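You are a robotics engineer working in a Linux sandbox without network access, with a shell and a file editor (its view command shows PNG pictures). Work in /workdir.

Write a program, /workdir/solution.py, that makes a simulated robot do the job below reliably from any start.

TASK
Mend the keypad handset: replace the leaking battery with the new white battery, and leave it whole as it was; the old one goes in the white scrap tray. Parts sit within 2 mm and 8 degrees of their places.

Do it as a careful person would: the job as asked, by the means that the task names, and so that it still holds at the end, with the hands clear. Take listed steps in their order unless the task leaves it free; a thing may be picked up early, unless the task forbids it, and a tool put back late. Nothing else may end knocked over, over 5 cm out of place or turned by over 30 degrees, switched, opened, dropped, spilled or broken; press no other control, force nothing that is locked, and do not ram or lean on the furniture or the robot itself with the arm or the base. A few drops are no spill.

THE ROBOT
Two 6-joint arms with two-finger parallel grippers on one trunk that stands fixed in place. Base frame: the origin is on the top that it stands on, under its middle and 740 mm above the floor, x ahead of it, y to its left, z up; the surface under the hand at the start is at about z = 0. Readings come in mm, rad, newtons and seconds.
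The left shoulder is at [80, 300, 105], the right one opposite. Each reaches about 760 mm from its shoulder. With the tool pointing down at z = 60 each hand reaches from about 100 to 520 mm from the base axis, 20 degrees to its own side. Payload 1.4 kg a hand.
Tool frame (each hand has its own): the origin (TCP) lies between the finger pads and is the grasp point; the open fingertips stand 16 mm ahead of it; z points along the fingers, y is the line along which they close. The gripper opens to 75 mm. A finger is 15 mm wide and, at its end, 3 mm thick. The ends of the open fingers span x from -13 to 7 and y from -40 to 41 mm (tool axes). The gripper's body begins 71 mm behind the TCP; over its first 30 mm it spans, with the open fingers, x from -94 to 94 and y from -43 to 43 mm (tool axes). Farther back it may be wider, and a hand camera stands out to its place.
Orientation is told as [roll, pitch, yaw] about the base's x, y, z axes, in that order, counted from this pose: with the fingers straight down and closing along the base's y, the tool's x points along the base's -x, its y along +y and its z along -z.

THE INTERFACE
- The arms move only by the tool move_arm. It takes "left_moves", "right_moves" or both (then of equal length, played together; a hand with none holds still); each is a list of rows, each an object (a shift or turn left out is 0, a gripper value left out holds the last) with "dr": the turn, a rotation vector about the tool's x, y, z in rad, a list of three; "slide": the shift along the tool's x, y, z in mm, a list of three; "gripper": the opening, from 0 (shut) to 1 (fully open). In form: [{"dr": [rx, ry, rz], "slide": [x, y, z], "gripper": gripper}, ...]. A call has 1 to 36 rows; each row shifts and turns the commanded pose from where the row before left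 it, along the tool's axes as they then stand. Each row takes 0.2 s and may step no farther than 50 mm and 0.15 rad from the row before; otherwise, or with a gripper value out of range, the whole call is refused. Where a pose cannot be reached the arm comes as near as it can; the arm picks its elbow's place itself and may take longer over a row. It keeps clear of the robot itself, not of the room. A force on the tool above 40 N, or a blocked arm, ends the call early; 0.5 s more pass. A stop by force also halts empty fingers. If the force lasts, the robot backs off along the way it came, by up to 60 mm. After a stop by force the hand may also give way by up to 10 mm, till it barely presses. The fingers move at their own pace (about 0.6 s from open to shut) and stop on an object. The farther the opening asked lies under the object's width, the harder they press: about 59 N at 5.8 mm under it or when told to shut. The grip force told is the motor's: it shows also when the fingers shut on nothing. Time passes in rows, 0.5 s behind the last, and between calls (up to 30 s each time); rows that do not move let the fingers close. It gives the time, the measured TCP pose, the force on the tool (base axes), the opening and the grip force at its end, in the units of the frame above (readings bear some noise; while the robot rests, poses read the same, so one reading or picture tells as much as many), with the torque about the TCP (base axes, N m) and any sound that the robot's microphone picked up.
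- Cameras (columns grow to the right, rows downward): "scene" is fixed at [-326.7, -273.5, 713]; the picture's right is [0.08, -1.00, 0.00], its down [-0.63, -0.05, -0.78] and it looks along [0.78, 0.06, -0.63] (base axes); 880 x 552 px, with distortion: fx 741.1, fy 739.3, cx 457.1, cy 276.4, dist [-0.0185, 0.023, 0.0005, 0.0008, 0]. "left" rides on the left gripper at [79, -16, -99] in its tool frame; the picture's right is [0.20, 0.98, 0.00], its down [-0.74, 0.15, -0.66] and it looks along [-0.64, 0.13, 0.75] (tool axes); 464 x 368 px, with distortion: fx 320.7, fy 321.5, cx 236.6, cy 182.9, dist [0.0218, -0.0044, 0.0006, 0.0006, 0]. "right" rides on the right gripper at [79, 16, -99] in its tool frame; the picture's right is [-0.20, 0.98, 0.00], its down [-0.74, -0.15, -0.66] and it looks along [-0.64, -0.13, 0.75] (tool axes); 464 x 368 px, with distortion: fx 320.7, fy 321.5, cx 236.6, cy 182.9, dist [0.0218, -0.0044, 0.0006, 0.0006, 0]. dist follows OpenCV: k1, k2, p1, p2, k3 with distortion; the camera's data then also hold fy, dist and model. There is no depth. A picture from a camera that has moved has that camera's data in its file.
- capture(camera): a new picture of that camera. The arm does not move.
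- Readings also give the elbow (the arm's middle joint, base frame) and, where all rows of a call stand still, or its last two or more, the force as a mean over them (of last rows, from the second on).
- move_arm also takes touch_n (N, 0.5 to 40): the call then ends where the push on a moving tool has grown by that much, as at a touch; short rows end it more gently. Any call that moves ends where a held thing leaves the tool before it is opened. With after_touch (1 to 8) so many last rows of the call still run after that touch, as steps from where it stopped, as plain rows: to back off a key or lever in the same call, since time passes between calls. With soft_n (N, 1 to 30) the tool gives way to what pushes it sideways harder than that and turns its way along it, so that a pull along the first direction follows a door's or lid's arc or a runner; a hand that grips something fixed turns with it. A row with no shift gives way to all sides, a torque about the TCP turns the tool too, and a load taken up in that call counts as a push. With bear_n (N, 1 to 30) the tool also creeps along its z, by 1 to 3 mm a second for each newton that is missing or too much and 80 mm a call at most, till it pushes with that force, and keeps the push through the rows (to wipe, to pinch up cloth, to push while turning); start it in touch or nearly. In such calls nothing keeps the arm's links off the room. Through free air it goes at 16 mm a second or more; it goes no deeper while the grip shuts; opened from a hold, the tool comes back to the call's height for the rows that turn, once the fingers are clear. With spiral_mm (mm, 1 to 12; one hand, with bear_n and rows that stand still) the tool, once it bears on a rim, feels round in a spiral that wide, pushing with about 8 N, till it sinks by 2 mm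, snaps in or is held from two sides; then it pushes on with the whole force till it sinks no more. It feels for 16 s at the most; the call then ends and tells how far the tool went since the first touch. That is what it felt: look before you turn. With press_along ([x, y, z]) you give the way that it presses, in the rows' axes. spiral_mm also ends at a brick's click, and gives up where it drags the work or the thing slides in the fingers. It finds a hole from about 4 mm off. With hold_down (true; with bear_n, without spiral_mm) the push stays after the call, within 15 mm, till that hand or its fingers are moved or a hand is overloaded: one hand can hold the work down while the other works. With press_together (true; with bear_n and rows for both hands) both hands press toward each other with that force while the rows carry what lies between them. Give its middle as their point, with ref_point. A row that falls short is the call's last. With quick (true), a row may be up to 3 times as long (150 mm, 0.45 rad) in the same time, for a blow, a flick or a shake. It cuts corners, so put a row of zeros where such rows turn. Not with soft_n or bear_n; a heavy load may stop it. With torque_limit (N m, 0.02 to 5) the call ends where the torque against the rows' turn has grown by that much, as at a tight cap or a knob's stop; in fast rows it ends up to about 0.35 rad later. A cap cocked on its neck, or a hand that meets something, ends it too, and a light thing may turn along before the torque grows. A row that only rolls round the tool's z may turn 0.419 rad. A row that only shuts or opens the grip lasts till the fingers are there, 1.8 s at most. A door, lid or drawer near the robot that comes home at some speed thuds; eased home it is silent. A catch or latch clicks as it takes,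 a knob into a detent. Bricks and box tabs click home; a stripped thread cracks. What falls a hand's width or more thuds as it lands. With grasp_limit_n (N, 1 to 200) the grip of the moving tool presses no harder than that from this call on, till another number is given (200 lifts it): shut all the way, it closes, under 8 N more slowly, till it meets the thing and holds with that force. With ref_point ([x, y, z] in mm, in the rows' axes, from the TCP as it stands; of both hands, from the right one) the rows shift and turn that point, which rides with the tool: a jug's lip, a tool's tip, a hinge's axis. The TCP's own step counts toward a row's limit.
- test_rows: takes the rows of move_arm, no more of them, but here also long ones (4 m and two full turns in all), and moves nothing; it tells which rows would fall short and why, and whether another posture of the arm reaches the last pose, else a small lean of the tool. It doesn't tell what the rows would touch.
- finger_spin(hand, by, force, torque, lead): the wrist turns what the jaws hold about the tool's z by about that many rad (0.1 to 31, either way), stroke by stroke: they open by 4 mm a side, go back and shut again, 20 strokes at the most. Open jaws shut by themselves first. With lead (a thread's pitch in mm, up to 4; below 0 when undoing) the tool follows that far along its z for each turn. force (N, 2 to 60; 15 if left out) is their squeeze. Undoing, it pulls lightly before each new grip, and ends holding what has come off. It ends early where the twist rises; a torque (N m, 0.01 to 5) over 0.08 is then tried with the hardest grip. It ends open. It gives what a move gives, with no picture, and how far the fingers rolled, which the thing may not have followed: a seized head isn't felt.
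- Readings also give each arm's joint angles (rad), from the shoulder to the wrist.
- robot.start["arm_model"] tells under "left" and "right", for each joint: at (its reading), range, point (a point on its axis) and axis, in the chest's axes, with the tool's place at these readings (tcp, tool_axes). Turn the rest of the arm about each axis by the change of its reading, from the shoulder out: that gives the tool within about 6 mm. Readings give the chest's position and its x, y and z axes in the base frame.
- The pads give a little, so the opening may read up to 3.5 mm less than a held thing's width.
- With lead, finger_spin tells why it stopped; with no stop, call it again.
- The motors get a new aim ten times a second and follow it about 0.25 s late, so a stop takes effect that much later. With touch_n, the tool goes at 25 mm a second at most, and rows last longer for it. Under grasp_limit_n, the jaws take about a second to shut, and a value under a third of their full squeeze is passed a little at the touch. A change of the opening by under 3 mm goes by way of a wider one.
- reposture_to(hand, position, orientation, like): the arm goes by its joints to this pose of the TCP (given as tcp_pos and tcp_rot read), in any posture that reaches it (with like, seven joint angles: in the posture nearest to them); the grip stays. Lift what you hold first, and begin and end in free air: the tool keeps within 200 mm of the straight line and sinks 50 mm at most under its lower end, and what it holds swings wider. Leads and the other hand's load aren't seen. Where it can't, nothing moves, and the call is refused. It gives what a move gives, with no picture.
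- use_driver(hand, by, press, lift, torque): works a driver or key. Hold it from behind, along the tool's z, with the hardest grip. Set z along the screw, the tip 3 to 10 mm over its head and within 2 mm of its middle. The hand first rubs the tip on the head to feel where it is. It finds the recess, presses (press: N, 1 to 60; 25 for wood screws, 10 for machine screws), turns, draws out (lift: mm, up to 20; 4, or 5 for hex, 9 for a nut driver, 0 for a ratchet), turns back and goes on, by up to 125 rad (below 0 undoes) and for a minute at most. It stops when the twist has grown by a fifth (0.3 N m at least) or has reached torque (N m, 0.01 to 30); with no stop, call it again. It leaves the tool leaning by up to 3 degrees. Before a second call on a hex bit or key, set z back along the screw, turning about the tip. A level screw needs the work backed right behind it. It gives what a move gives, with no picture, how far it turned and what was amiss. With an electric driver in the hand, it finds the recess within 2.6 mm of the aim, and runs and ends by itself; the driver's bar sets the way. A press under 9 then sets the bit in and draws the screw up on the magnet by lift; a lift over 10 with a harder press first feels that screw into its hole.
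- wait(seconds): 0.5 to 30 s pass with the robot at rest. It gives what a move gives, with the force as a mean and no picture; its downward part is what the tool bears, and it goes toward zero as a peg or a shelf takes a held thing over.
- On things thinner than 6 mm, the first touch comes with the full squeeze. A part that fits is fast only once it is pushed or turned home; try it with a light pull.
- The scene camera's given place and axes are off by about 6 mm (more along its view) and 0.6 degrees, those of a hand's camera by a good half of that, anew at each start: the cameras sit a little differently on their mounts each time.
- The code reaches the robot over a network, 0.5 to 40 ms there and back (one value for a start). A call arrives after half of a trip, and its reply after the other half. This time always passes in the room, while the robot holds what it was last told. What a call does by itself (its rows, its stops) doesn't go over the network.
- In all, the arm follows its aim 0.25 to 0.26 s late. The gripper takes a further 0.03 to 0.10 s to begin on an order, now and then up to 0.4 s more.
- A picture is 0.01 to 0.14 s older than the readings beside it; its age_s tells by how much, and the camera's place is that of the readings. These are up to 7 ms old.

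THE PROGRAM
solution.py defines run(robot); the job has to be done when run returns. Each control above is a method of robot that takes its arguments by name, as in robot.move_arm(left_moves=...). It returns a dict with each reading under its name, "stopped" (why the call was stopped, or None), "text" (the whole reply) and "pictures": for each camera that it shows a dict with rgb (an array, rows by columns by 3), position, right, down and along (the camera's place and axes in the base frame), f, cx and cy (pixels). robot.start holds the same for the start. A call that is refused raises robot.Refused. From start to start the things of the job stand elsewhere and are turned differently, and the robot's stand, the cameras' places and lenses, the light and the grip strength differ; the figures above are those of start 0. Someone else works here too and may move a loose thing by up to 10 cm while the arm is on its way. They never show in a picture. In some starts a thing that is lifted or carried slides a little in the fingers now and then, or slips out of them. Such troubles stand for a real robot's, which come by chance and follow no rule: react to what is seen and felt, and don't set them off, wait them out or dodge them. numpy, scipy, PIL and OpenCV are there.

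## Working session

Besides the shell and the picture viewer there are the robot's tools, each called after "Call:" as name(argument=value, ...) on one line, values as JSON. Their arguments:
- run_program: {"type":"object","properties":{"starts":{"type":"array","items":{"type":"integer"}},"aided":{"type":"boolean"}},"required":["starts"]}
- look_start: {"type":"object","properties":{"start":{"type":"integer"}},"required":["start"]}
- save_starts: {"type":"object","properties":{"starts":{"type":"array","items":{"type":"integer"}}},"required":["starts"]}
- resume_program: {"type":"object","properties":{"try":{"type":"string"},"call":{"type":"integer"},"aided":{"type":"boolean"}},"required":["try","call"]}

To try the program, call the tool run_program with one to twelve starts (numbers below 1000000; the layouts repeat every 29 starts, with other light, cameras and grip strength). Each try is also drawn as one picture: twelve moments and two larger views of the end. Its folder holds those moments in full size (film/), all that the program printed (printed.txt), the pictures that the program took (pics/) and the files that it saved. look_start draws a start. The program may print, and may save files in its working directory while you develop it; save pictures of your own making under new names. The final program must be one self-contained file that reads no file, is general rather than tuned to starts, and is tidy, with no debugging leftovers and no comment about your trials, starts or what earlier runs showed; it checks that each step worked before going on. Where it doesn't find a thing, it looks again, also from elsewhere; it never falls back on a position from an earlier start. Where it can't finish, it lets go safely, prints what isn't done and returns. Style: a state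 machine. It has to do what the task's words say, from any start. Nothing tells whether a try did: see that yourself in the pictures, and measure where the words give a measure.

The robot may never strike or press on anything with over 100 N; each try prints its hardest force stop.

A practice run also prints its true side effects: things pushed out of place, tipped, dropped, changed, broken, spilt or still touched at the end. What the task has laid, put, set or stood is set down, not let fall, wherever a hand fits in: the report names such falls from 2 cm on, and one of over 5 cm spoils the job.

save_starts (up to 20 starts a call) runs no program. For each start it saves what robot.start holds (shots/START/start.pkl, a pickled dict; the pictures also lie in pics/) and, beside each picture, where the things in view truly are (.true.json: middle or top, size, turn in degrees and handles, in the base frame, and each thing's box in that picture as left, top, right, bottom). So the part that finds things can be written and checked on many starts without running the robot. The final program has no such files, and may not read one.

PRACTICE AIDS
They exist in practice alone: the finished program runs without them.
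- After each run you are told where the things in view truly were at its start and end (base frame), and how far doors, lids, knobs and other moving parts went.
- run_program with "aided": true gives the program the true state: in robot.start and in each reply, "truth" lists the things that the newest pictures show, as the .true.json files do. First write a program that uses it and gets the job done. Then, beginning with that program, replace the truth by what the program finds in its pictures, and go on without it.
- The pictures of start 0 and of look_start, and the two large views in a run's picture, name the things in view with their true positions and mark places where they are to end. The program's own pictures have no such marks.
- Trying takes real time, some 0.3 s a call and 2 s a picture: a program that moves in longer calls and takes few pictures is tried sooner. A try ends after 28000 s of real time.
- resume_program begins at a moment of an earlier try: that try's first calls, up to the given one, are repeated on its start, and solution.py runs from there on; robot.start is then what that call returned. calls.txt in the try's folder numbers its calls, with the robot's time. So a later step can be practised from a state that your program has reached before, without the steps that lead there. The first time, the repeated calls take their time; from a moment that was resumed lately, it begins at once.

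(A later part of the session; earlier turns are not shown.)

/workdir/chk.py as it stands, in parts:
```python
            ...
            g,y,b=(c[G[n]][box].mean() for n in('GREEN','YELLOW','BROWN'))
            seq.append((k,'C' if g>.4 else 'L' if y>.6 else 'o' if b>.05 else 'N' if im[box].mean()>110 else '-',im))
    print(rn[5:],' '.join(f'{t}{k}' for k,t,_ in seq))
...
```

View /workdir/v/a.png

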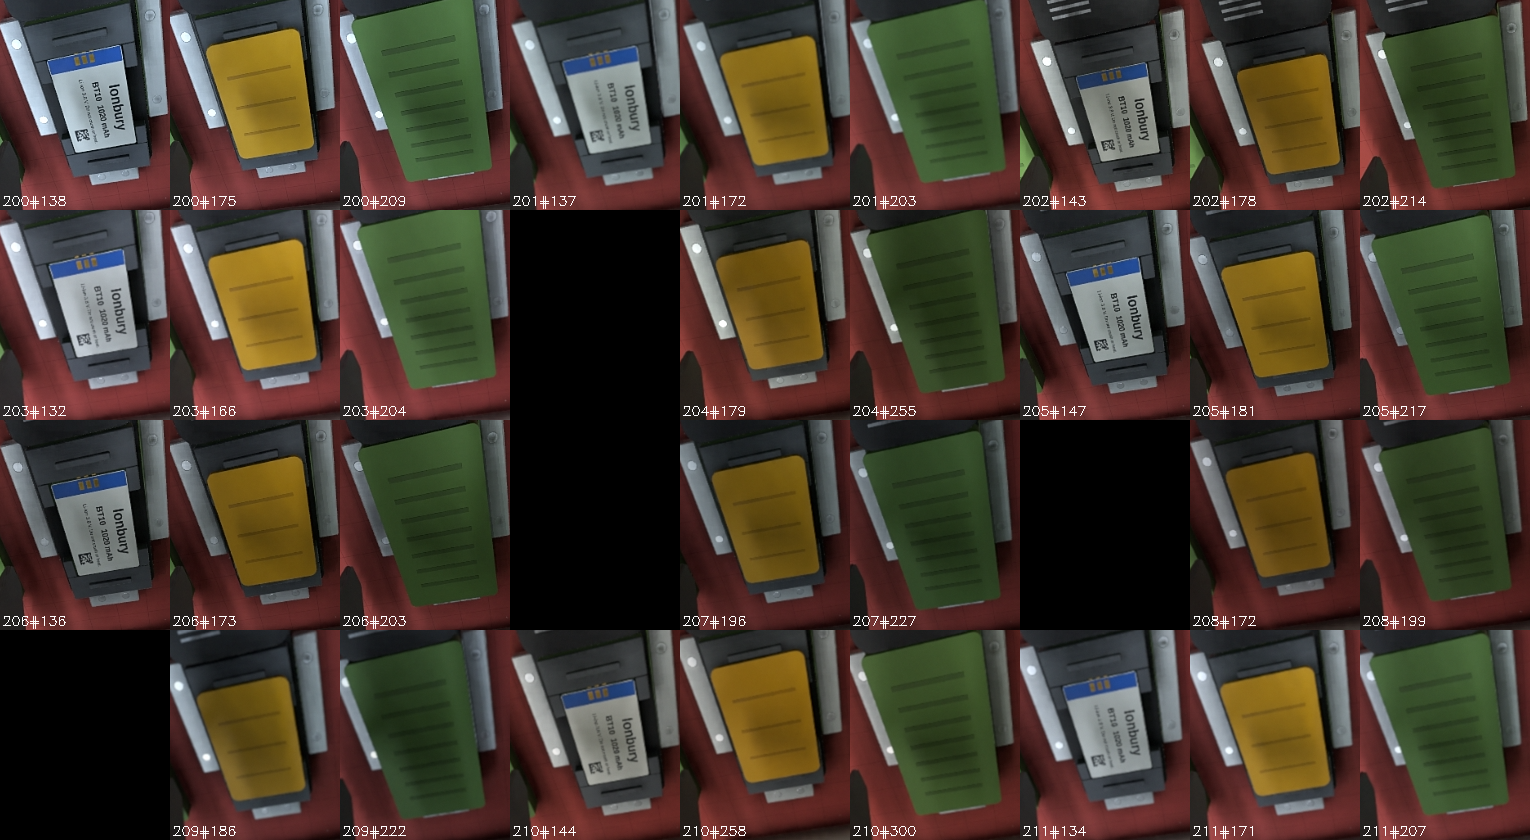

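```bash
cd /workdir && sed -i 's/im\[box\].mean()>110/im[box].mean()>75/' chk.py && cat > strip.py <<'EOF'
import sys,glob,cv2,numpy as np
ims=[]
for a in sys.argv[1:]:
    rn,r=a.split(':'); lo,hi=(list(map(int,r.split('-')))*2)[:2] if '-' not in r else map(int,r.split('-'))
    for f in sorted(glob.glob(f'runs/{rn}/pics/*_right.png')):
        k=int(f.split('/')[-1][:3])
        if lo<=k<=hi:
            im=cv2.resize(cv2.imread(f)[0:270,90:400],(124,108),interpolation=cv2.INTER_AREA); cv2.putText(im,f'{rn[-3:]}#{k}',(2,104),0,.38,(255,255,255),1); ims.append(im)
while len(ims)%12: ims.append(ims[0]*0)
cv2.imwrite('v/a.png',np.vstack([np.hstack(ims[i:i+12]) for i in range(0,len(ims),12)]))
EOF
python strip.py 034_start204:142 034_start207:139 034_start208:138 034_start209:147 034_start204:180-247 034_start207:141-187 034_start210:166-258
```

```text
(no output)
```

View /workdir/v/a.png

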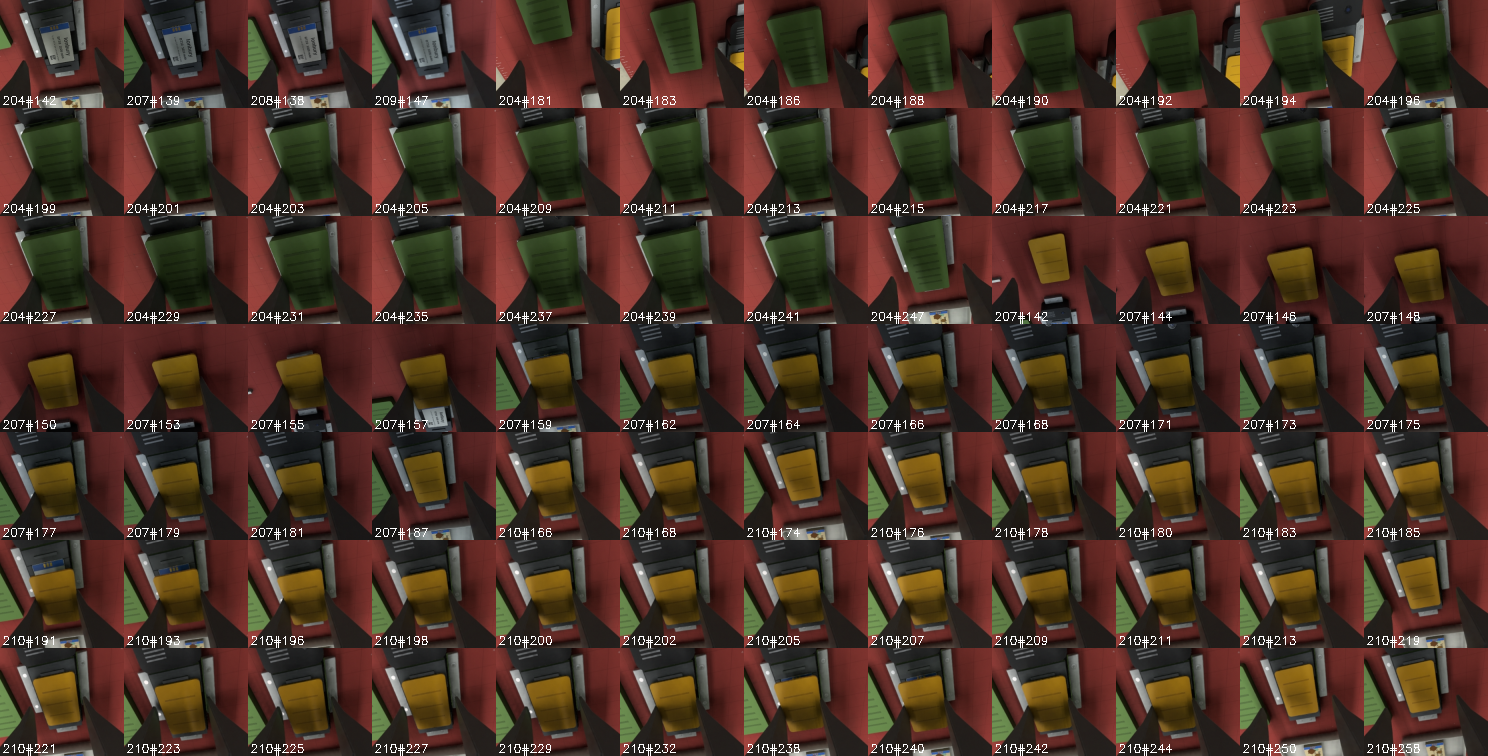

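Call:
run_program(starts=[212,213,214,215,216,217,218,219,220,221,222,223])

```text
start 212: the program ran to its end; ended at 206 s after 171 calls; force stops 0; side effects: none; picture: runs/035_start212/film.png
truly, at the start (base frame, mm): new white battery middle [220.0, -240.0, 19.0], turned 0.0 degrees; green battery cover middle [375.0, -160.0, 23.0], turned 0.0 degrees; scrap top [510.0, -160.0, 13.0], turned 0.0 degrees; battery change leaflet middle [398.0, 142.0, 133.0], turned -6.0 degrees; red work board middle [360.0, -180.0, 8.0], turned 0.0 degrees; keypad handset middle [360.0, -160.0, 19.0], turned 0.0 degrees; white scrap tray middle [510.0, -160.0, 19.0], turned 0.0 degrees
truly, at the end (base frame, mm): green battery cover middle [375.0, -160.0, 23.0], turned 0.0 degrees; leaking battery middle [511.0, -159.0, 16.0], turned 0.0 degrees; scrap top [510.0, -160.0, 13.0], turned 0.0 degrees; white scrap tray middle [510.0, -160.0, 19.0], turned 0.0 degrees; battery change leaflet middle [398.0, 142.0, 133.0], turned -6.0 degrees; keypad handset middle [360.0, -160.0, 19.0], turned 0.0 degrees; red work board middle [360.0, -180.0, 8.0], turned 0.0 degrees; yellow polishing cloth middle [789.0, 108.0, 16.0]

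start 213: the program ran to its end; ended at 223 s after 193 calls; force stops 0; side effects: none; picture: runs/035_start213/film.png
truly, at the start (base frame, mm): new white battery middle [220.0, -240.0, 19.0], turned 0.0 degrees; green battery cover middle [375.0, -160.0, 23.0], turned 0.0 degrees; white scrap tray middle [348.0, -280.0, 19.0], turned -56.0 degrees; red work board middle [360.0, -180.0, 8.0], turned 0.0 degrees; keypad handset middle [360.0, -160.0, 19.0], turned 0.0 degrees; battery change leaflet middle [328.0, 133.0, 133.0], turned 5.0 degrees; yellow polishing cloth middle [789.0, 108.0, 16.0]
truly, at the end (base frame, mm): green battery cover middle [374.0, -160.0, 23.0], turned 0.0 degrees; leaking battery middle [348.0, -280.0, 16.0], turned 0.0 degrees; scrap top [348.0, -280.0, 13.0], turned -56.0 degrees; white scrap tray middle [348.0, -280.0, 19.0], turned -56.0 degrees; red work board middle [360.0, -180.0, 8.0], turned 0.0 degrees; keypad handset middle [360.0, -160.0, 19.0], turned 0.0 degrees; battery change leaflet middle [328.0, 133.0, 133.0], turned 5.0 degrees; yellow polishing cloth middle [789.0, 108.0, 16.0]

start 214: the program ran to its end; ended at 236 s after 191 calls; force stops 0; side effects: none; picture: runs/035_start214/film.png
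truly, at the start (base frame, mm): new white battery middle [220.0, -240.0, 19.0], turned 0.0 degrees; green battery cover middle [375.0, -160.0, 23.0], turned 0.0 degrees; scrap top [510.0, -160.0, 13.0], turned 0.0 degrees; red work board middle [360.0, -180.0, 8.0], turned 0.0 degrees; keypad handset middle [360.0, -160.0, 19.0], turned 0.0 degrees; battery change leaflet middle [365.0, 125.0, 133.0], turned -7.0 degrees; white scrap tray middle [510.0, -160.0, 19.0], turned 0.0 degrees; yellow polishing cloth middle [789.0, 108.0, 16.0]
truly, at the end (base frame, mm): green battery cover middle [374.0, -160.0, 23.0], turned 1.0 degrees; leaking battery middle [504.0, -131.0, 16.0], turned 0.0 degrees; scrap top [510.0, -160.0, 13.0], turned 0.0 degrees; white scrap tray middle [510.0, -160.0, 19.0], turned 0.0 degrees; keypad handset middle [360.0, -160.0, 19.0], turned 0.0 degrees; battery change leaflet middle [365.0, 125.0, 133.0], turned -7.0 degrees; red work board middle [360.0, -180.0, 8.0], turned 0.0 degrees; yellow polishing cloth middle [789.0, 108.0, 16.0]

start 215: the program ran to its end; ended at 229 s after 205 calls; force stops 0; side effects: none; picture: runs/035_start215/film.png
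truly, at the start (base frame, mm): new white battery middle [220.0, -240.0, 19.0], turned 0.0 degrees; green battery cover middle [375.0, -160.0, 23.0], turned 0.0 degrees; scrap top [510.0, -160.0, 13.0], turned 0.0 degrees; red work board middle [360.0, -180.0, 8.0], turned 0.0 degrees; keypad handset middle [360.0, -160.0, 19.0], turned 0.0 degrees; battery change leaflet middle [358.0, 117.0, 133.0], turned 3.0 degrees; white scrap tray middle [510.0, -160.0, 19.0], turned 0.0 degrees
truly, at the end (base frame, mm): green battery cover middle [374.0, -160.0, 23.0], turned 0.0 degrees; leaking battery middle [510.0, -163.0, 16.0], turned 0.0 degrees; scrap top [510.0, -162.0, 13.0], turned 0.0 degrees; white scrap tray middle [510.0, -162.0, 19.0], turned 0.0 degrees; keypad handset middle [360.0, -160.0, 19.0], turned 0.0 degrees; red work board middle [360.0, -180.0, 8.0], turned 0.0 degrees; battery change leaflet middle [358.0, 117.0, 133.0], turned 3.0 degrees; yellow polishing cloth middle [789.0, 108.0, 16.0]

start 216: the program ran to its end; ended at 234 s after 219 calls; force stops 0; side effects: none; picture: runs/035_start216/film.png
truly, at the start (base frame, mm): new white battery middle [220.0, -240.0, 19.0], turned 0.0 degrees; green battery cover middle [375.0, -160.0, 23.0], turned 0.0 degrees; scrap top [357.0, -278.0, 13.0], turned -159.0 degrees; white scrap tray middle [357.0, -278.0, 19.0], turned -159.0 degrees; battery change leaflet middle [342.0, 159.0, 133.0], turned 4.0 degrees; red work board middle [360.0, -180.0, 8.0], turned 0.0 degrees; keypad handset middle [360.0, -160.0, 19.0], turned 0.0 degrees; yellow polishing cloth middle [789.0, 108.0, 16.0]
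truly, at the end (base frame, mm): green battery cover middle [375.0, -160.0, 23.0], turned 0.0 degrees; leaking battery middle [357.0, -279.0, 16.0], turned 0.0 degrees; scrap top [357.0, -280.0, 13.0], turned -159.0 degrees; white scrap tray middle [357.0, -280.0, 19.0], turned -159.0 degrees; battery change leaflet middle [342.0, 159.0, 133.0], turned 4.0 degrees; red work board middle [360.0, -180.0, 8.0], turned 0.0 degrees; keypad handset middle [360.0, -160.0, 19.0], turned 0.0 degrees; yellow polishing cloth middle [789.0, 108.0, 16.0]

start 217: the program ran to its end; ended at 207 s after 177 calls; force stops 0; side effects: none; picture: runs/035_start217/film.png
truly, at the start (base frame, mm): new white battery middle [220.0, -240.0, 19.0], turned 0.0 degrees; green battery cover middle [375.0, -160.0, 23.0], turned 0.0 degrees; scrap top [510.0, -160.0, 13.0], turned 0.0 degrees; battery change leaflet middle [361.0, 148.0, 133.0], turned -10.0 degrees; red work board middle [360.0, -180.0, 8.0], turned 0.0 degrees; keypad handset middle [360.0, -160.0, 19.0], turned 0.0 degrees; white scrap tray middle [510.0, -160.0, 19.0], turned 0.0 degrees; yellow polishing cloth middle [789.0, 108.0, 16.0]
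truly, at the end (base frame, mm): green battery cover middle [374.0, -160.0, 23.0], turned 0.0 degrees; leaking battery middle [510.0, -161.0, 16.0], turned 0.0 degrees; scrap top [510.0, -160.0, 13.0], turned 0.0 degrees; white scrap tray middle [510.0, -160.0, 19.0], turned 0.0 degrees; battery change leaflet middle [361.0, 148.0, 133.0], turned -10.0 degrees; keypad handset middle [360.0, -160.0, 19.0], turned 0.0 degrees; red work board middle [360.0, -180.0, 8.0], turned 0.0 degrees; yellow polishing cloth middle [789.0, 108.0, 16.0]

start 218: the program ran to its end; ended at 219 s after 182 calls; force stops 0; side effects: none; picture: runs/035_start218/film.png
truly, at the start (base frame, mm): new white battery middle [220.0, -240.0, 19.0], turned 0.0 degrees; green battery cover middle [375.0, -160.0, 23.0], turned 0.0 degrees; scrap top [510.0, -160.0, 13.0], turned 0.0 degrees; red work board middle [360.0, -180.0, 8.0], turned 0.0 degrees; keypad handset middle [360.0, -160.0, 19.0], turned 0.0 degrees; battery change leaflet middle [378.0, 130.0, 133.0], turned 3.0 degrees; white scrap tray middle [510.0, -160.0, 19.0], turned 0.0 degrees
truly, at the end (base frame, mm): green battery cover middle [375.0, -160.0, 23.0], turned 0.0 degrees; leaking battery middle [515.0, -159.0, 16.0], turned 0.0 degrees; scrap top [510.0, -160.0, 13.0], turned 0.0 degrees; white scrap tray middle [510.0, -160.0, 19.0], turned 0.0 degrees; battery change leaflet middle [378.0, 130.0, 133.0], turned 3.0 degrees; keypad handset middle [360.0, -160.0, 19.0], turned 0.0 degrees; red work board middle [360.0, -180.0, 8.0], turned 0.0 degrees; yellow polishing cloth middle [789.0, 108.0, 16.0]

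start 219: the program ran to its end; ended at 216 s after 185 calls; force stops 0; side effects: none; picture: runs/035_start219/film.png
truly, at the start (base frame, mm): new white battery middle [220.0, -240.0, 19.0], turned 0.0 degrees; green battery cover middle [375.0, -160.0, 23.0], turned 0.0 degrees; scrap top [510.0, -160.0, 13.0], turned 0.0 degrees; red work board middle [360.0, -180.0, 8.0], turned 0.0 degrees; keypad handset middle [360.0, -160.0, 19.0], turned 0.0 degrees; battery change leaflet middle [343.0, 115.0, 133.0], turned 6.0 degrees; white scrap tray middle [510.0, -160.0, 19.0], turned 0.0 degrees; yellow polishing cloth middle [789.0, 108.0, 16.0]
truly, at the end (base frame, mm): green battery cover middle [375.0, -160.0, 23.0], turned 0.0 degrees; leaking battery middle [511.0, -162.0, 16.0], turned 0.0 degrees; scrap top [510.0, -162.0, 13.0], turned 0.0 degrees; white scrap tray middle [510.0, -162.0, 19.0], turned 0.0 degrees; keypad handset middle [360.0, -160.0, 19.0], turned 0.0 degrees; red work board middle [360.0, -180.0, 8.0], turned 0.0 degrees; battery change leaflet middle [343.0, 115.0, 133.0], turned 6.0 degrees; yellow polishing cloth middle [789.0, 108.0, 16.0]

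start 220: the program ran to its end; ended at 227 s after 189 calls; force stops 0; side effects: none; picture: runs/035_start220/film.png
truly, at the start (base frame, mm): new white battery middle [220.0, -240.0, 19.0], turned 0.0 degrees; green battery cover middle [375.0, -160.0, 23.0], turned 0.0 degrees; scrap top [510.0, -160.0, 13.0], turned 0.0 degrees; battery change leaflet middle [387.0, 139.0, 133.0], turned 11.0 degrees; red work board middle [360.0, -180.0, 8.0], turned 0.0 degrees; keypad handset middle [360.0, -160.0, 19.0], turned 0.0 degrees; white scrap tray middle [510.0, -160.0, 19.0], turned 0.0 degrees; yellow polishing cloth middle [789.0, 108.0, 16.0]
truly, at the end (base frame, mm): green battery cover middle [375.0, -160.0, 23.0], turned 0.0 degrees; leaking battery middle [510.0, -161.0, 16.0], turned 0.0 degrees; scrap top [510.0, -160.0, 13.0], turned 0.0 degrees; white scrap tray middle [510.0, -160.0, 19.0], turned 0.0 degrees; battery change leaflet middle [387.0, 139.0, 133.0], turned 11.0 degrees; keypad handset middle [360.0, -160.0, 19.0], turned 0.0 degrees; red work board middle [360.0, -180.0, 8.0], turned 0.0 degrees; yellow polishing cloth middle [789.0, 108.0, 16.0]

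start 221: the program ran to its end; ended at 231 s after 191 calls; force stops 0; side effects: none; picture: runs/035_start221/film.png
truly, at the start (base frame, mm): new white battery middle [220.0, -240.0, 19.0], turned 0.0 degrees; green battery cover middle [375.0, -160.0, 23.0], turned 0.0 degrees; scrap top [510.0, -160.0, 13.0], turned 0.0 degrees; red work board middle [360.0, -180.0, 8.0], turned 0.0 degrees; battery change leaflet middle [341.0, 146.0, 133.0], turned 5.0 degrees; keypad handset middle [360.0, -160.0, 19.0], turned 0.0 degrees; white scrap tray middle [510.0, -160.0, 19.0], turned 0.0 degrees; yellow polishing cloth middle [789.0, 108.0, 16.0]
truly, at the end (base frame, mm): green battery cover middle [374.0, -160.0, 23.0], turned 0.0 degrees; leaking battery middle [510.0, -160.0, 16.0], turned 0.0 degrees; scrap top [510.0, -160.0, 13.0], turned 0.0 degrees; white scrap tray middle [510.0, -160.0, 19.0], turned 0.0 degrees; battery change leaflet middle [341.0, 146.0, 133.0], turned 5.0 degrees; keypad handset middle [360.0, -160.0, 19.0], turned 0.0 degrees; red work board middle [360.0, -180.0, 8.0], turned 0.0 degrees; yellow polishing cloth middle [789.0, 108.0, 16.0]

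start 222: the program ran to its end; ended at 244 s after 213 calls; force stops 0; side effects: none; picture: runs/035_start222/film.png
truly, at the start (base frame, mm): new white battery middle [220.0, -240.0, 19.0], turned 0.0 degrees; green battery cover middle [375.0, -160.0, 23.0], turned 0.0 degrees; scrap top [510.0, -160.0, 13.0], turned 0.0 degrees; battery change leaflet middle [342.0, 152.0, 133.0], turned 3.0 degrees; red work board middle [360.0, -180.0, 8.0], turned 0.0 degrees; keypad handset middle [360.0, -160.0, 19.0], turned 0.0 degrees; white scrap tray middle [510.0, -160.0, 19.0], turned 0.0 degrees; yellow polishing cloth middle [789.0, 108.0, 16.0]
truly, at the end (base frame, mm): green battery cover middle [375.0, -160.0, 23.0], turned 0.0 degrees; leaking battery middle [523.0, -157.0, 16.0], turned 0.0 degrees; scrap top [510.0, -160.0, 13.0], turned 0.0 degrees; white scrap tray middle [510.0, -160.0, 19.0], turned 0.0 degrees; battery change leaflet middle [342.0, 152.0, 133.0], turned 3.0 degrees; keypad handset middle [360.0, -160.0, 19.0], turned 0.0 degrees; red work board middle [360.0, -180.0, 8.0], turned 0.0 degrees; yellow polishing cloth middle [789.0, 108.0, 16.0]

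start 223: the program ran to its end; ended at 238 s after 209 calls; force stops 0; side effects: none; picture: runs/035_start223/film.png
truly, at the start (base frame, mm): new white battery middle [220.0, -240.0, 19.0], turned 0.0 degrees; green battery cover middle [375.0, -160.0, 23.0], turned 0.0 degrees; scrap top [510.0, -160.0, 13.0], turned 0.0 degrees; red work board middle [360.0, -180.0, 8.0], turned 0.0 degrees; keypad handset middle [360.0, -160.0, 19.0], turned 0.0 degrees; battery change leaflet middle [342.0, 134.0, 133.0], turned -10.0 degrees; white scrap tray middle [510.0, -160.0, 19.0], turned 0.0 degrees; yellow polishing cloth middle [789.0, 108.0, 16.0]
truly, at the end (base frame, mm): green battery cover middle [374.0, -160.0, 23.0], turned 0.0 degrees; leaking battery middle [513.0, -159.0, 16.0], turned 0.0 degrees; scrap top [510.0, -160.0, 13.0], turned 0.0 degrees; white scrap tray middle [510.0, -160.0, 19.0], turned 0.0 degrees; keypad handset middle [360.0, -160.0, 19.0], turned 0.0 degrees; red work board middle [360.0, -180.0, 8.0], turned 0.0 degrees; battery change leaflet middle [342.0, 134.0, 133.0], turned -10.0 degrees; yellow polishing cloth middle [789.0, 108.0, 16.0]
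```

```bash
cd /workdir && python chk.py '035_*'; awk '/== carry \[leaking/{c=1} /== grasp \[new/{c=0} c' runs/032_start77/trace.txt | cut -c1-190 | head -30
```

```text
035_start212 C20 L50 o79 N129 L155 L163 C194
035_start213 L53 o83 N143 L176 L185 C211 C219
035_start214 C20 L50 o80 N140 L168 L177 C207 C215
035_start215 C20 L51 o82 N134 L160 L188 L197 C223 C231
035_start216 C20 L56 o86 N137 L167 L197 L205 C238 C245
035_start217 C20 L52 o83 N133 L161 L170 C194 C201
035_start218 C20 L51 o81 N138 L164 L172 C198 C206
035_start219 C20 L53 o84 N135 L165 L174 C202 C210
035_start220 C20 L51 o82 N139 L172 L181 C207 C214
035_start221 C20 L52 N139 C216
035_start222 C20 L52 o83 N134 L162 L193 L202 C232 C240
035_start223 C20 L52 o85 N139 L169 L178 C204 C213 C228 C235
== carry [leaking battery put in the scrap tray] call 75 t=92.5
    move miss [ 0.31 -0.18  1.38] [-0.06  0.01 -0.03] F [-5.7 -0.9 -2.4] gap 33.1
  look#77 hand (80.52 -0.53 35.56 | -0.0 -0.1 0.1) d1.0 hold (0.62 -0.00 5.16 | -0.3 0.1 -0.0) 0.86/64 err (-69.55 -0.37 30.73 | -0.3 0.1 0.2)
    truth [150.    0.    9.7] 0.0 0
    sight scrap tray False (150.69 -0.34 20.01 | -0.0 -0.0 -0.1) 0.92/63 0.83/65 0.00/0 0.00/0 0.00/0
    move miss [3.95 1.06 0.89] [ 1.18 -3.57  0.04] F [-7.5 -1.4 -2.2] gap 33.1
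  look#79 hand (150.56 -1.66 31.36 | 1.4 -3.6 -0.1) d5.2? hold (0.83 -0.03 5.16 | -0.1 0.6 -0.2) 0.86/64 err (0.38 -1.47 26.56 | 1.3 -3.0 -0.3)
    sight scrap tray True (150.48 -0.09 20.07 | -0.0 0.0 -0.0) 1.00/133 1.00/133
== set_down [leaking battery put in the scrap tray] call 79 t=99.3
    move miss [-0.25  0.14  3.04] [ 0.29 -1.71  0.1 ] F [-1.5 -0.3  0. ] gap 33.1
  look#81 hand (148.77 -2.17 14.36 | 0.5 -1.9 -0.0) d2.4? hold (0.91 -0.03 5.16 | -0.0 0.5 -0.2) 0.86/64 err (-0.96 -2.16 9.55 | 0.5 -1.4 -0.0)
    sight scrap tray True (150.54 0.04 20.05 | -0.0 -0.0 0.0) 0.97/146 0.94/146
    move miss [6.09 1.58 2.68] [ 0.73 -1.67 -0.24] F [-9.  -3.3 -2.2] gap 33.1
  look#83 hand (156.08 1.63 5.29 | 0.7 -2.6 -0.1) d0.8? hold (0.66 -0.02 5.16 | -0.1 0.5 -0.2) 0.92/64 err (5.97 1.52 0.48 | 0.6 -2.1 -0.1)
    sight scrap tray True (150.33 -0.09 20.46 | 0.0 -0.1 0.0) 0.93/146 0.69/147
    grip (46,)  (157.76 1.78 5.50 | 0.8 -3.0 -0.1) F [0.8 0.  1.4] gap 46.3
== inspect [leaking battery put in the scrap tray] call 84 t=105.1
    move miss [-5.33 -2.02 -3.15] [ 0.46 -1.31 -0.13] F [8.9 2.9 1.7] gap 46.3
    move miss [-2.13 -0.51 -3.  ] [ 0.91 -2.37  0.14] F [8.  2.5 2.5] gap 75.1
  look#87 hand (128.84 0.63 38.79 | 1.0 -1.8 -0.4) d1.2?
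    sight leaking battery True (156.26 1.67 10.00 | 0.0 0.0 -0.3) 0.93/100 0.92/100
    sight scrap tray True (150.10 -0.06 20.13 | 0.3 1.4 0.1) 0.87/139 0.73/139
== inspect [new battery fitted] call 87 t=107.7
    move miss [0.82 0.73 1.35] [ 0.29 -0.26 -0.36] F [2.5 1.2 0.6] gap 75.1
  look#89 hand (-139.85 -77.51 42.74 | 0.5 -0.3 -0.2) d1.9
    sight new battery True (-140.17 -79.98 12.75 | -0.0 0.0 -0.0) 0.99/100 0.99/100
```

View /workdir/v/a.png

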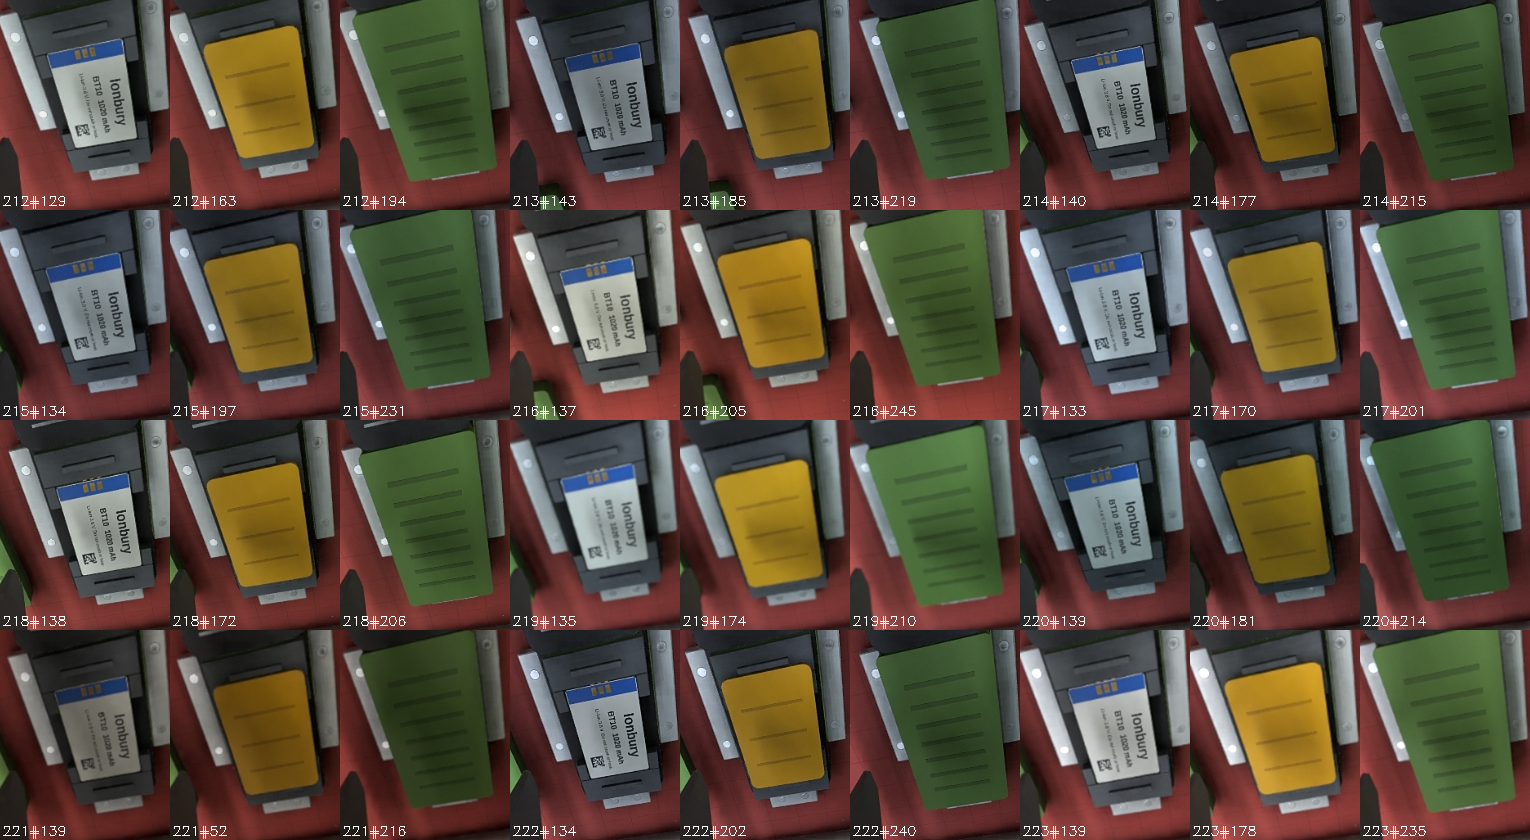

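```bash
cd /workdir && python strip.py 035_start221:168-186 035_start222:94-110 035_start222:241-260 035_start214:96-108 035_start214:216-230 035_start223:198-236
```

```text
(no output)
```

View /workdir/v/a.png

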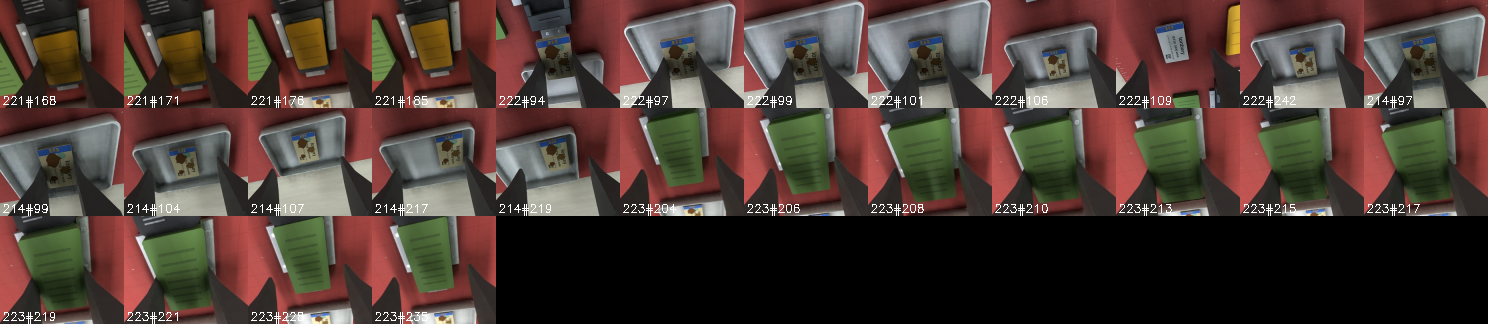

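Call:
run_program(starts=[224,225,226,227,228,5013,77777,123456,314159,654321])

```text
start 224: the program ran to its end; ended at 206 s after 173 calls; force stops 0; side effects: none; picture: runs/036_start224/film.png
truly, at the start (base frame, mm): new white battery middle [220.0, -240.0, 19.0], turned 0.0 degrees; green battery cover middle [375.0, -160.0, 23.0], turned 0.0 degrees; scrap top [510.0, -160.0, 13.0], turned 0.0 degrees; red work board middle [360.0, -180.0, 8.0], turned 0.0 degrees; keypad handset middle [360.0, -160.0, 19.0], turned 0.0 degrees; battery change leaflet middle [358.0, 134.0, 133.0], turned 8.0 degrees; white scrap tray middle [510.0, -160.0, 19.0], turned 0.0 degrees; grey work board middle [625.0, 70.0, -156.0], turned 0.0 degrees; yellow polishing cloth middle [789.0, 108.0, 16.0]
truly, at the end (base frame, mm): green battery cover middle [374.0, -160.0, 23.0], turned 0.0 degrees; leaking battery middle [510.0, -162.0, 16.0], turned -1.0 degrees; scrap top [510.0, -160.0, 13.0], turned 0.0 degrees; white scrap tray middle [510.0, -160.0, 19.0], turned 0.0 degrees; battery change leaflet middle [358.0, 134.0, 133.0], turned 8.0 degrees; keypad handset middle [360.0, -160.0, 19.0], turned 0.0 degrees; red work board middle [360.0, -180.0, 8.0], turned 0.0 degrees; grey work board middle [625.0, 70.0, -156.0], turned 0.0 degrees; yellow polishing cloth middle [789.0, 108.0, 16.0]

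start 225: the program ran to its end; ended at 214 s after 184 calls; force stops 0; side effects: none; picture: runs/036_start225/film.png
truly, at the start (base frame, mm): new white battery middle [220.0, -240.0, 19.0], turned 0.0 degrees; green battery cover middle [375.0, -160.0, 23.0], turned 0.0 degrees; scrap top [510.0, -160.0, 13.0], turned 0.0 degrees; red work board middle [360.0, -180.0, 8.0], turned 0.0 degrees; keypad handset middle [360.0, -160.0, 19.0], turned 0.0 degrees; battery change leaflet middle [418.0, 146.0, 133.0], turned -10.0 degrees; white scrap tray middle [510.0, -160.0, 19.0], turned 0.0 degrees
truly, at the end (base frame, mm): green battery cover middle [375.0, -160.0, 23.0], turned 0.0 degrees; leaking battery middle [509.0, -161.0, 16.0], turned 0.0 degrees; scrap top [510.0, -160.0, 13.0], turned 0.0 degrees; white scrap tray middle [510.0, -160.0, 19.0], turned 0.0 degrees; keypad handset middle [360.0, -160.0, 19.0], turned 0.0 degrees; red work board middle [360.0, -180.0, 8.0], turned 0.0 degrees; battery change leaflet middle [418.0, 146.0, 133.0], turned -10.0 degrees; grey work board middle [625.0, 70.0, -156.0], turned 0.0 degrees; yellow polishing cloth middle [789.0, 108.0, 16.0]

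start 226: the program ran to its end; ended at 218 s after 188 calls; force stops 0; side effects: none; picture: runs/036_start226/film.png
truly, at the start (base frame, mm): new white battery middle [220.0, -240.0, 19.0], turned 0.0 degrees; green battery cover middle [375.0, -160.0, 23.0], turned 0.0 degrees; scrap top [510.0, -160.0, 13.0], turned 0.0 degrees; red work board middle [360.0, -180.0, 8.0], turned 0.0 degrees; keypad handset middle [360.0, -160.0, 19.0], turned 0.0 degrees; white scrap tray middle [510.0, -160.0, 19.0], turned 0.0 degrees; battery change leaflet middle [282.0, 122.0, 133.0], turned 2.0 degrees; yellow polishing cloth middle [789.0, 108.0, 16.0]
truly, at the end (base frame, mm): green battery cover middle [375.0, -160.0, 23.0], turned 0.0 degrees; leaking battery middle [512.0, -162.0, 16.0], turned 0.0 degrees; scrap top [510.0, -160.0, 13.0], turned 0.0 degrees; white scrap tray middle [510.0, -160.0, 19.0], turned 0.0 degrees; keypad handset middle [360.0, -160.0, 19.0], turned 0.0 degrees; red work board middle [360.0, -180.0, 8.0], turned 0.0 degrees; battery change leaflet middle [282.0, 122.0, 133.0], turned 2.0 degrees; yellow polishing cloth middle [789.0, 108.0, 16.0]

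start 227: the program ran to its end; ended at 219 s after 181 calls; force stops 0; side effects: none; picture: runs/036_start227/film.png
truly, at the start (base frame, mm): new white battery middle [220.0, -240.0, 19.0], turned 0.0 degrees; green battery cover middle [375.0, -160.0, 23.0], turned 0.0 degrees; scrap top [510.0, -160.0, 13.0], turned 0.0 degrees; red work board middle [360.0, -180.0, 8.0], turned 0.0 degrees; battery change leaflet middle [334.0, 150.0, 133.0], turned 1.0 degrees; keypad handset middle [360.0, -160.0, 19.0], turned 0.0 degrees; white scrap tray middle [510.0, -160.0, 19.0], turned 0.0 degrees; yellow polishing cloth middle [789.0, 108.0, 16.0]
truly, at the end (base frame, mm): green battery cover middle [374.0, -160.0, 23.0], turned 0.0 degrees; leaking battery middle [514.0, -157.0, 16.0], turned -1.0 degrees; scrap top [510.0, -160.0, 13.0], turned 0.0 degrees; white scrap tray middle [510.0, -160.0, 19.0], turned 0.0 degrees; battery change leaflet middle [334.0, 150.0, 133.0], turned 1.0 degrees; keypad handset middle [360.0, -160.0, 19.0], turned 0.0 degrees; red work board middle [360.0, -180.0, 8.0], turned 0.0 degrees; yellow polishing cloth middle [789.0, 108.0, 16.0]

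start 228: the program ran to its end; ended at 226 s after 186 calls; force stops 0; side effects: none; picture: runs/036_start228/film.png
truly, at the start (base frame, mm): new white battery middle [220.0, -240.0, 19.0], turned 0.0 degrees; green battery cover middle [375.0, -160.0, 23.0], turned 0.0 degrees; scrap top [510.0, -160.0, 13.0], turned 0.0 degrees; red work board middle [360.0, -180.0, 8.0], turned 0.0 degrees; keypad handset middle [360.0, -160.0, 19.0], turned 0.0 degrees; battery change leaflet middle [334.0, 115.0, 133.0], turned -3.0 degrees; white scrap tray middle [510.0, -160.0, 19.0], turned 0.0 degrees; grey work board middle [625.0, 70.0, -156.0], turned 0.0 degrees; yellow polishing cloth middle [789.0, 108.0, 16.0]
truly, at the end (base frame, mm): green battery cover middle [375.0, -160.0, 23.0], turned 0.0 degrees; leaking battery middle [511.0, -161.0, 16.0], turned 0.0 degrees; scrap top [510.0, -160.0, 13.0], turned 0.0 degrees; white scrap tray middle [510.0, -160.0, 19.0], turned 0.0 degrees; keypad handset middle [360.0, -160.0, 19.0], turned 0.0 degrees; red work board middle [360.0, -180.0, 8.0], turned 0.0 degrees; battery change leaflet middle [334.0, 115.0, 133.0], turned -3.0 degrees; grey work board middle [625.0, 70.0, -156.0], turned 0.0 degrees; yellow polishing cloth middle [789.0, 108.0, 16.0]

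start 5013: the program ran to its end; ended at 217 s after 187 calls; force stops 0; side effects: none; picture: runs/036_start5013/film.png
truly, at the start (base frame, mm): new white battery middle [220.0, -240.0, 19.0], turned 0.0 degrees; green battery cover middle [375.0, -160.0, 23.0], turned 0.0 degrees; scrap top [510.0, -160.0, 13.0], turned 0.0 degrees; red work board middle [360.0, -180.0, 8.0], turned 0.0 degrees; keypad handset middle [360.0, -160.0, 19.0], turned 0.0 degrees; battery change leaflet middle [334.0, 115.0, 133.0], turned -3.0 degrees; white scrap tray middle [510.0, -160.0, 19.0], turned 0.0 degrees; yellow polishing cloth middle [789.0, 108.0, 16.0]
truly, at the end (base frame, mm): green battery cover middle [374.0, -160.0, 23.0], turned 0.0 degrees; leaking battery middle [510.0, -160.0, 16.0], turned 0.0 degrees; scrap top [510.0, -160.0, 13.0], turned 0.0 degrees; white scrap tray middle [510.0, -160.0, 19.0], turned 0.0 degrees; keypad handset middle [360.0, -160.0, 19.0], turned 0.0 degrees; red work board middle [360.0, -180.0, 8.0], turned 0.0 degrees; battery change leaflet middle [334.0, 115.0, 133.0], turned -3.0 degrees; yellow polishing cloth middle [789.0, 108.0, 16.0]

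start 77777: the program ran to its end; ended at 198 s after 174 calls; force stops 0; side effects: none; picture: runs/036_start77777/film.png
truly, at the start (base frame, mm): new white battery middle [220.0, -240.0, 19.0], turned 0.0 degrees; green battery cover middle [375.0, -160.0, 23.0], turned 0.0 degrees; scrap top [510.0, -160.0, 13.0], turned 0.0 degrees; red work board middle [360.0, -180.0, 8.0], turned 0.0 degrees; keypad handset middle [360.0, -160.0, 19.0], turned 0.0 degrees; battery change leaflet middle [419.0, 145.0, 133.0], turned -13.0 degrees; white scrap tray middle [510.0, -160.0, 19.0], turned 0.0 degrees
truly, at the end (base frame, mm): green battery cover middle [374.0, -160.0, 23.0], turned 0.0 degrees; leaking battery middle [512.0, -160.0, 16.0], turned 0.0 degrees; scrap top [510.0, -160.0, 13.0], turned 0.0 degrees; white scrap tray middle [510.0, -160.0, 19.0], turned 0.0 degrees; keypad handset middle [360.0, -160.0, 19.0], turned 0.0 degrees; red work board middle [360.0, -180.0, 8.0], turned 0.0 degrees; battery change leaflet middle [419.0, 145.0, 133.0], turned -13.0 degrees; yellow polishing cloth middle [789.0, 108.0, 16.0]

start 123456: the program ran to its end; ended at 256 s after 238 calls; force stops 0; side effects: none; picture: runs/036_start123456/film.png
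truly, at the start (base frame, mm): new white battery middle [220.0, -240.0, 19.0], turned 0.0 degrees; green battery cover middle [375.0, -160.0, 23.0], turned 0.0 degrees; scrap top [510.0, -160.0, 13.0], turned 0.0 degrees; battery change leaflet middle [395.0, 154.0, 133.0], turned -8.0 degrees; red work board middle [360.0, -180.0, 8.0], turned 0.0 degrees; keypad handset middle [360.0, -160.0, 19.0], turned 0.0 degrees; white scrap tray middle [510.0, -160.0, 19.0], turned 0.0 degrees; yellow polishing cloth middle [789.0, 108.0, 16.0]
truly, at the end (base frame, mm): green battery cover middle [374.0, -160.0, 23.0], turned 0.0 degrees; leaking battery middle [511.0, -160.0, 16.0], turned 0.0 degrees; scrap top [510.0, -160.0, 13.0], turned 0.0 degrees; white scrap tray middle [510.0, -160.0, 19.0], turned 0.0 degrees; battery change leaflet middle [395.0, 154.0, 133.0], turned -8.0 degrees; keypad handset middle [360.0, -160.0, 19.0], turned 0.0 degrees; red work board middle [360.0, -180.0, 8.0], turned 0.0 degrees; yellow polishing cloth middle [789.0, 108.0, 16.0]

start 314159: the program ran to its end; ended at 206 s after 179 calls; force stops 0; side effects: none; picture: runs/036_start314159/film.png
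truly, at the start (base frame, mm): new white battery middle [220.0, -240.0, 19.0], turned 0.0 degrees; green battery cover middle [375.0, -160.0, 23.0], turned 0.0 degrees; scrap top [510.0, -160.0, 13.0], turned 0.0 degrees; battery change leaflet middle [404.0, 148.0, 133.0], turned 0.0 degrees; red work board middle [360.0, -180.0, 8.0], turned 0.0 degrees; keypad handset middle [360.0, -160.0, 19.0], turned 0.0 degrees; white scrap tray middle [510.0, -160.0, 19.0], turned 0.0 degrees; yellow polishing cloth middle [789.0, 108.0, 16.0]
truly, at the end (base frame, mm): green battery cover middle [375.0, -160.0, 23.0], turned 0.0 degrees; leaking battery middle [514.0, -160.0, 16.0], turned 0.0 degrees; scrap top [510.0, -160.0, 13.0], turned 0.0 degrees; white scrap tray middle [510.0, -160.0, 19.0], turned 0.0 degrees; battery change leaflet middle [404.0, 148.0, 133.0], turned 0.0 degrees; keypad handset middle [360.0, -160.0, 19.0], turned 0.0 degrees; red work board middle [360.0, -180.0, 8.0], turned 0.0 degrees; yellow polishing cloth middle [789.0, 108.0, 16.0]

start 654321: the program ran to its end; ended at 216 s after 192 calls; force stops 0; side effects: none; picture: runs/036_start654321/film.png
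truly, at the start (base frame, mm): new white battery middle [220.0, -240.0, 19.0], turned 0.0 degrees; green battery cover middle [375.0, -160.0, 23.0], turned 0.0 degrees; scrap top [510.0, -160.0, 13.0], turned 0.0 degrees; red work board middle [360.0, -180.0, 8.0], turned 0.0 degrees; keypad handset middle [360.0, -160.0, 19.0], turned 0.0 degrees; white scrap tray middle [510.0, -160.0, 19.0], turned 0.0 degrees; battery change leaflet middle [282.0, 122.0, 133.0], turned 2.0 degrees; grey work board middle [625.0, 70.0, -156.0], turned 0.0 degrees; yellow polishing cloth middle [789.0, 108.0, 16.0]
truly, at the end (base frame, mm): green battery cover middle [374.0, -160.0, 23.0], turned 0.0 degrees; leaking battery middle [511.0, -161.0, 16.0], turned 0.0 degrees; scrap top [510.0, -160.0, 13.0], turned 0.0 degrees; white scrap tray middle [510.0, -160.0, 19.0], turned 0.0 degrees; keypad handset middle [360.0, -160.0, 19.0], turned 0.0 degrees; red work board middle [360.0, -180.0, 8.0], turned 0.0 degrees; battery change leaflet middle [282.0, 122.0, 133.0], turned 2.0 degrees; grey work board middle [625.0, 70.0, -156.0], turned 0.0 degrees; yellow polishing cloth middle [789.0, 108.0, 16.0]
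```

```bash
cd /workdir && python chk.py '036_*'; cat runs/03[456]_*/printed.txt | wc -c; for d in runs/03[456]_*; do cmp -s $d/solution.py solution.py || echo differs $d; done; grep -n -i "open(\|pickle\|truth\|trial\|debug\|import " solution.py
```

```text
036_start123456 L51 o82 N139 L169 L195 L222 L230 C254 C262
036_start224 C19 L50 o82 N132 L158 L167 C195
036_start225 C20 L51 o83 N140 L166 L174 C198 C206
036_start226 C20 L57 o87 N137 L167 L176 C204 C212
036_start227 C20 L50 o80 N134 L162 L171 C197 C204
036_start228 C20 L52 o83 N138 L164 L172 C203 C211
036_start314159 C20 L57 o86 N136 L162 L171 C194 C202
036_start5013 C20 L51 o86 N137 L163 L172 C204 C212
036_start654321 L54 o85 N138 L170 L179 C209 C216
036_start77777 C20 L50 o80 N130 L156 L165 C188 C196
0
2:from collections import Counter
3:from itertools import product
5:import cv2
6:import numpy as np
7:from scipy.ndimage import gaussian_filter1d
8:from scipy.spatial.transform import Rotation
```

View /workdir/v/a.png

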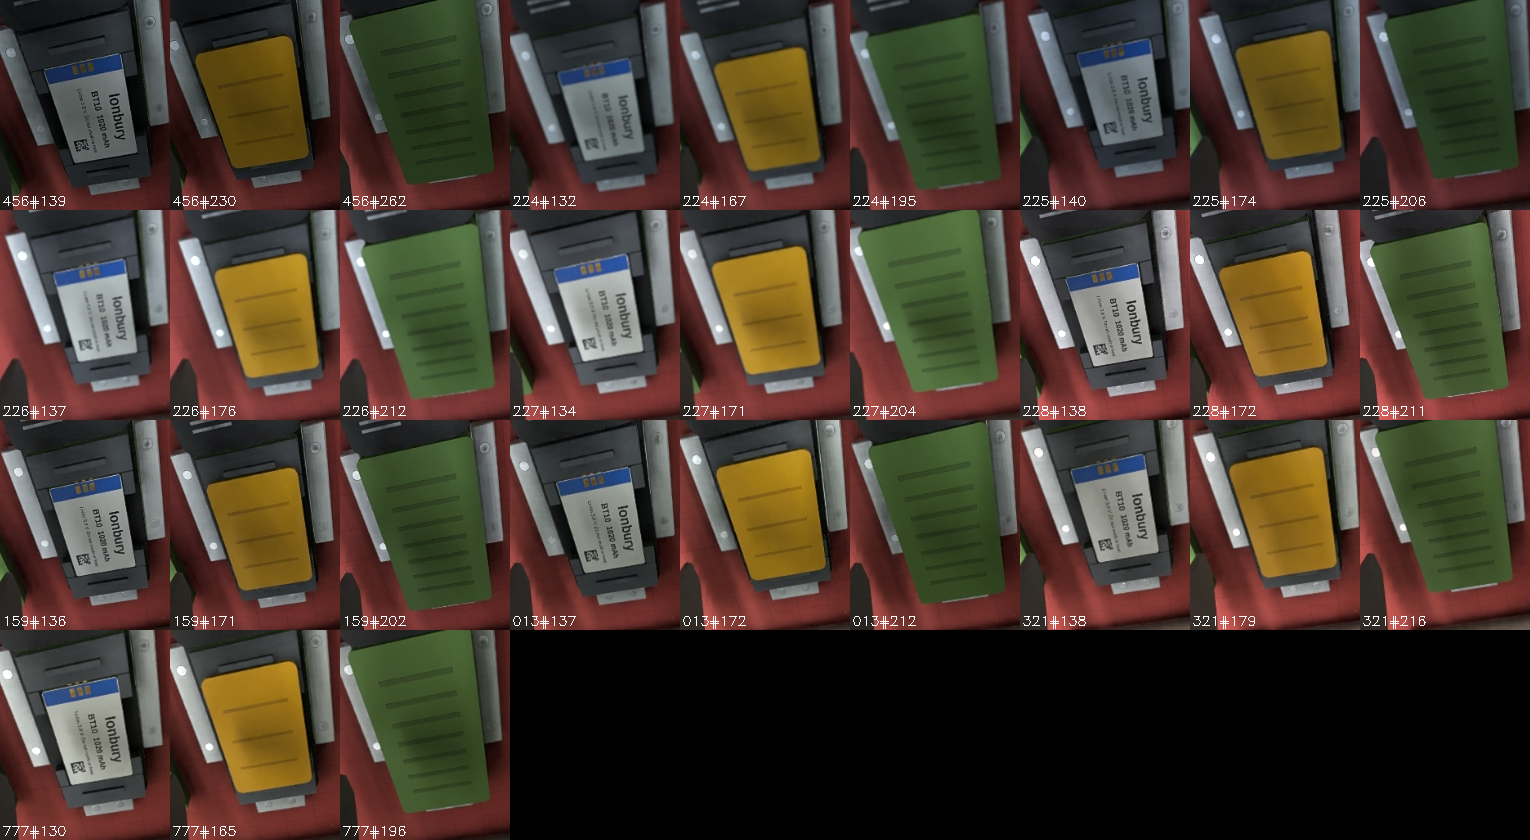

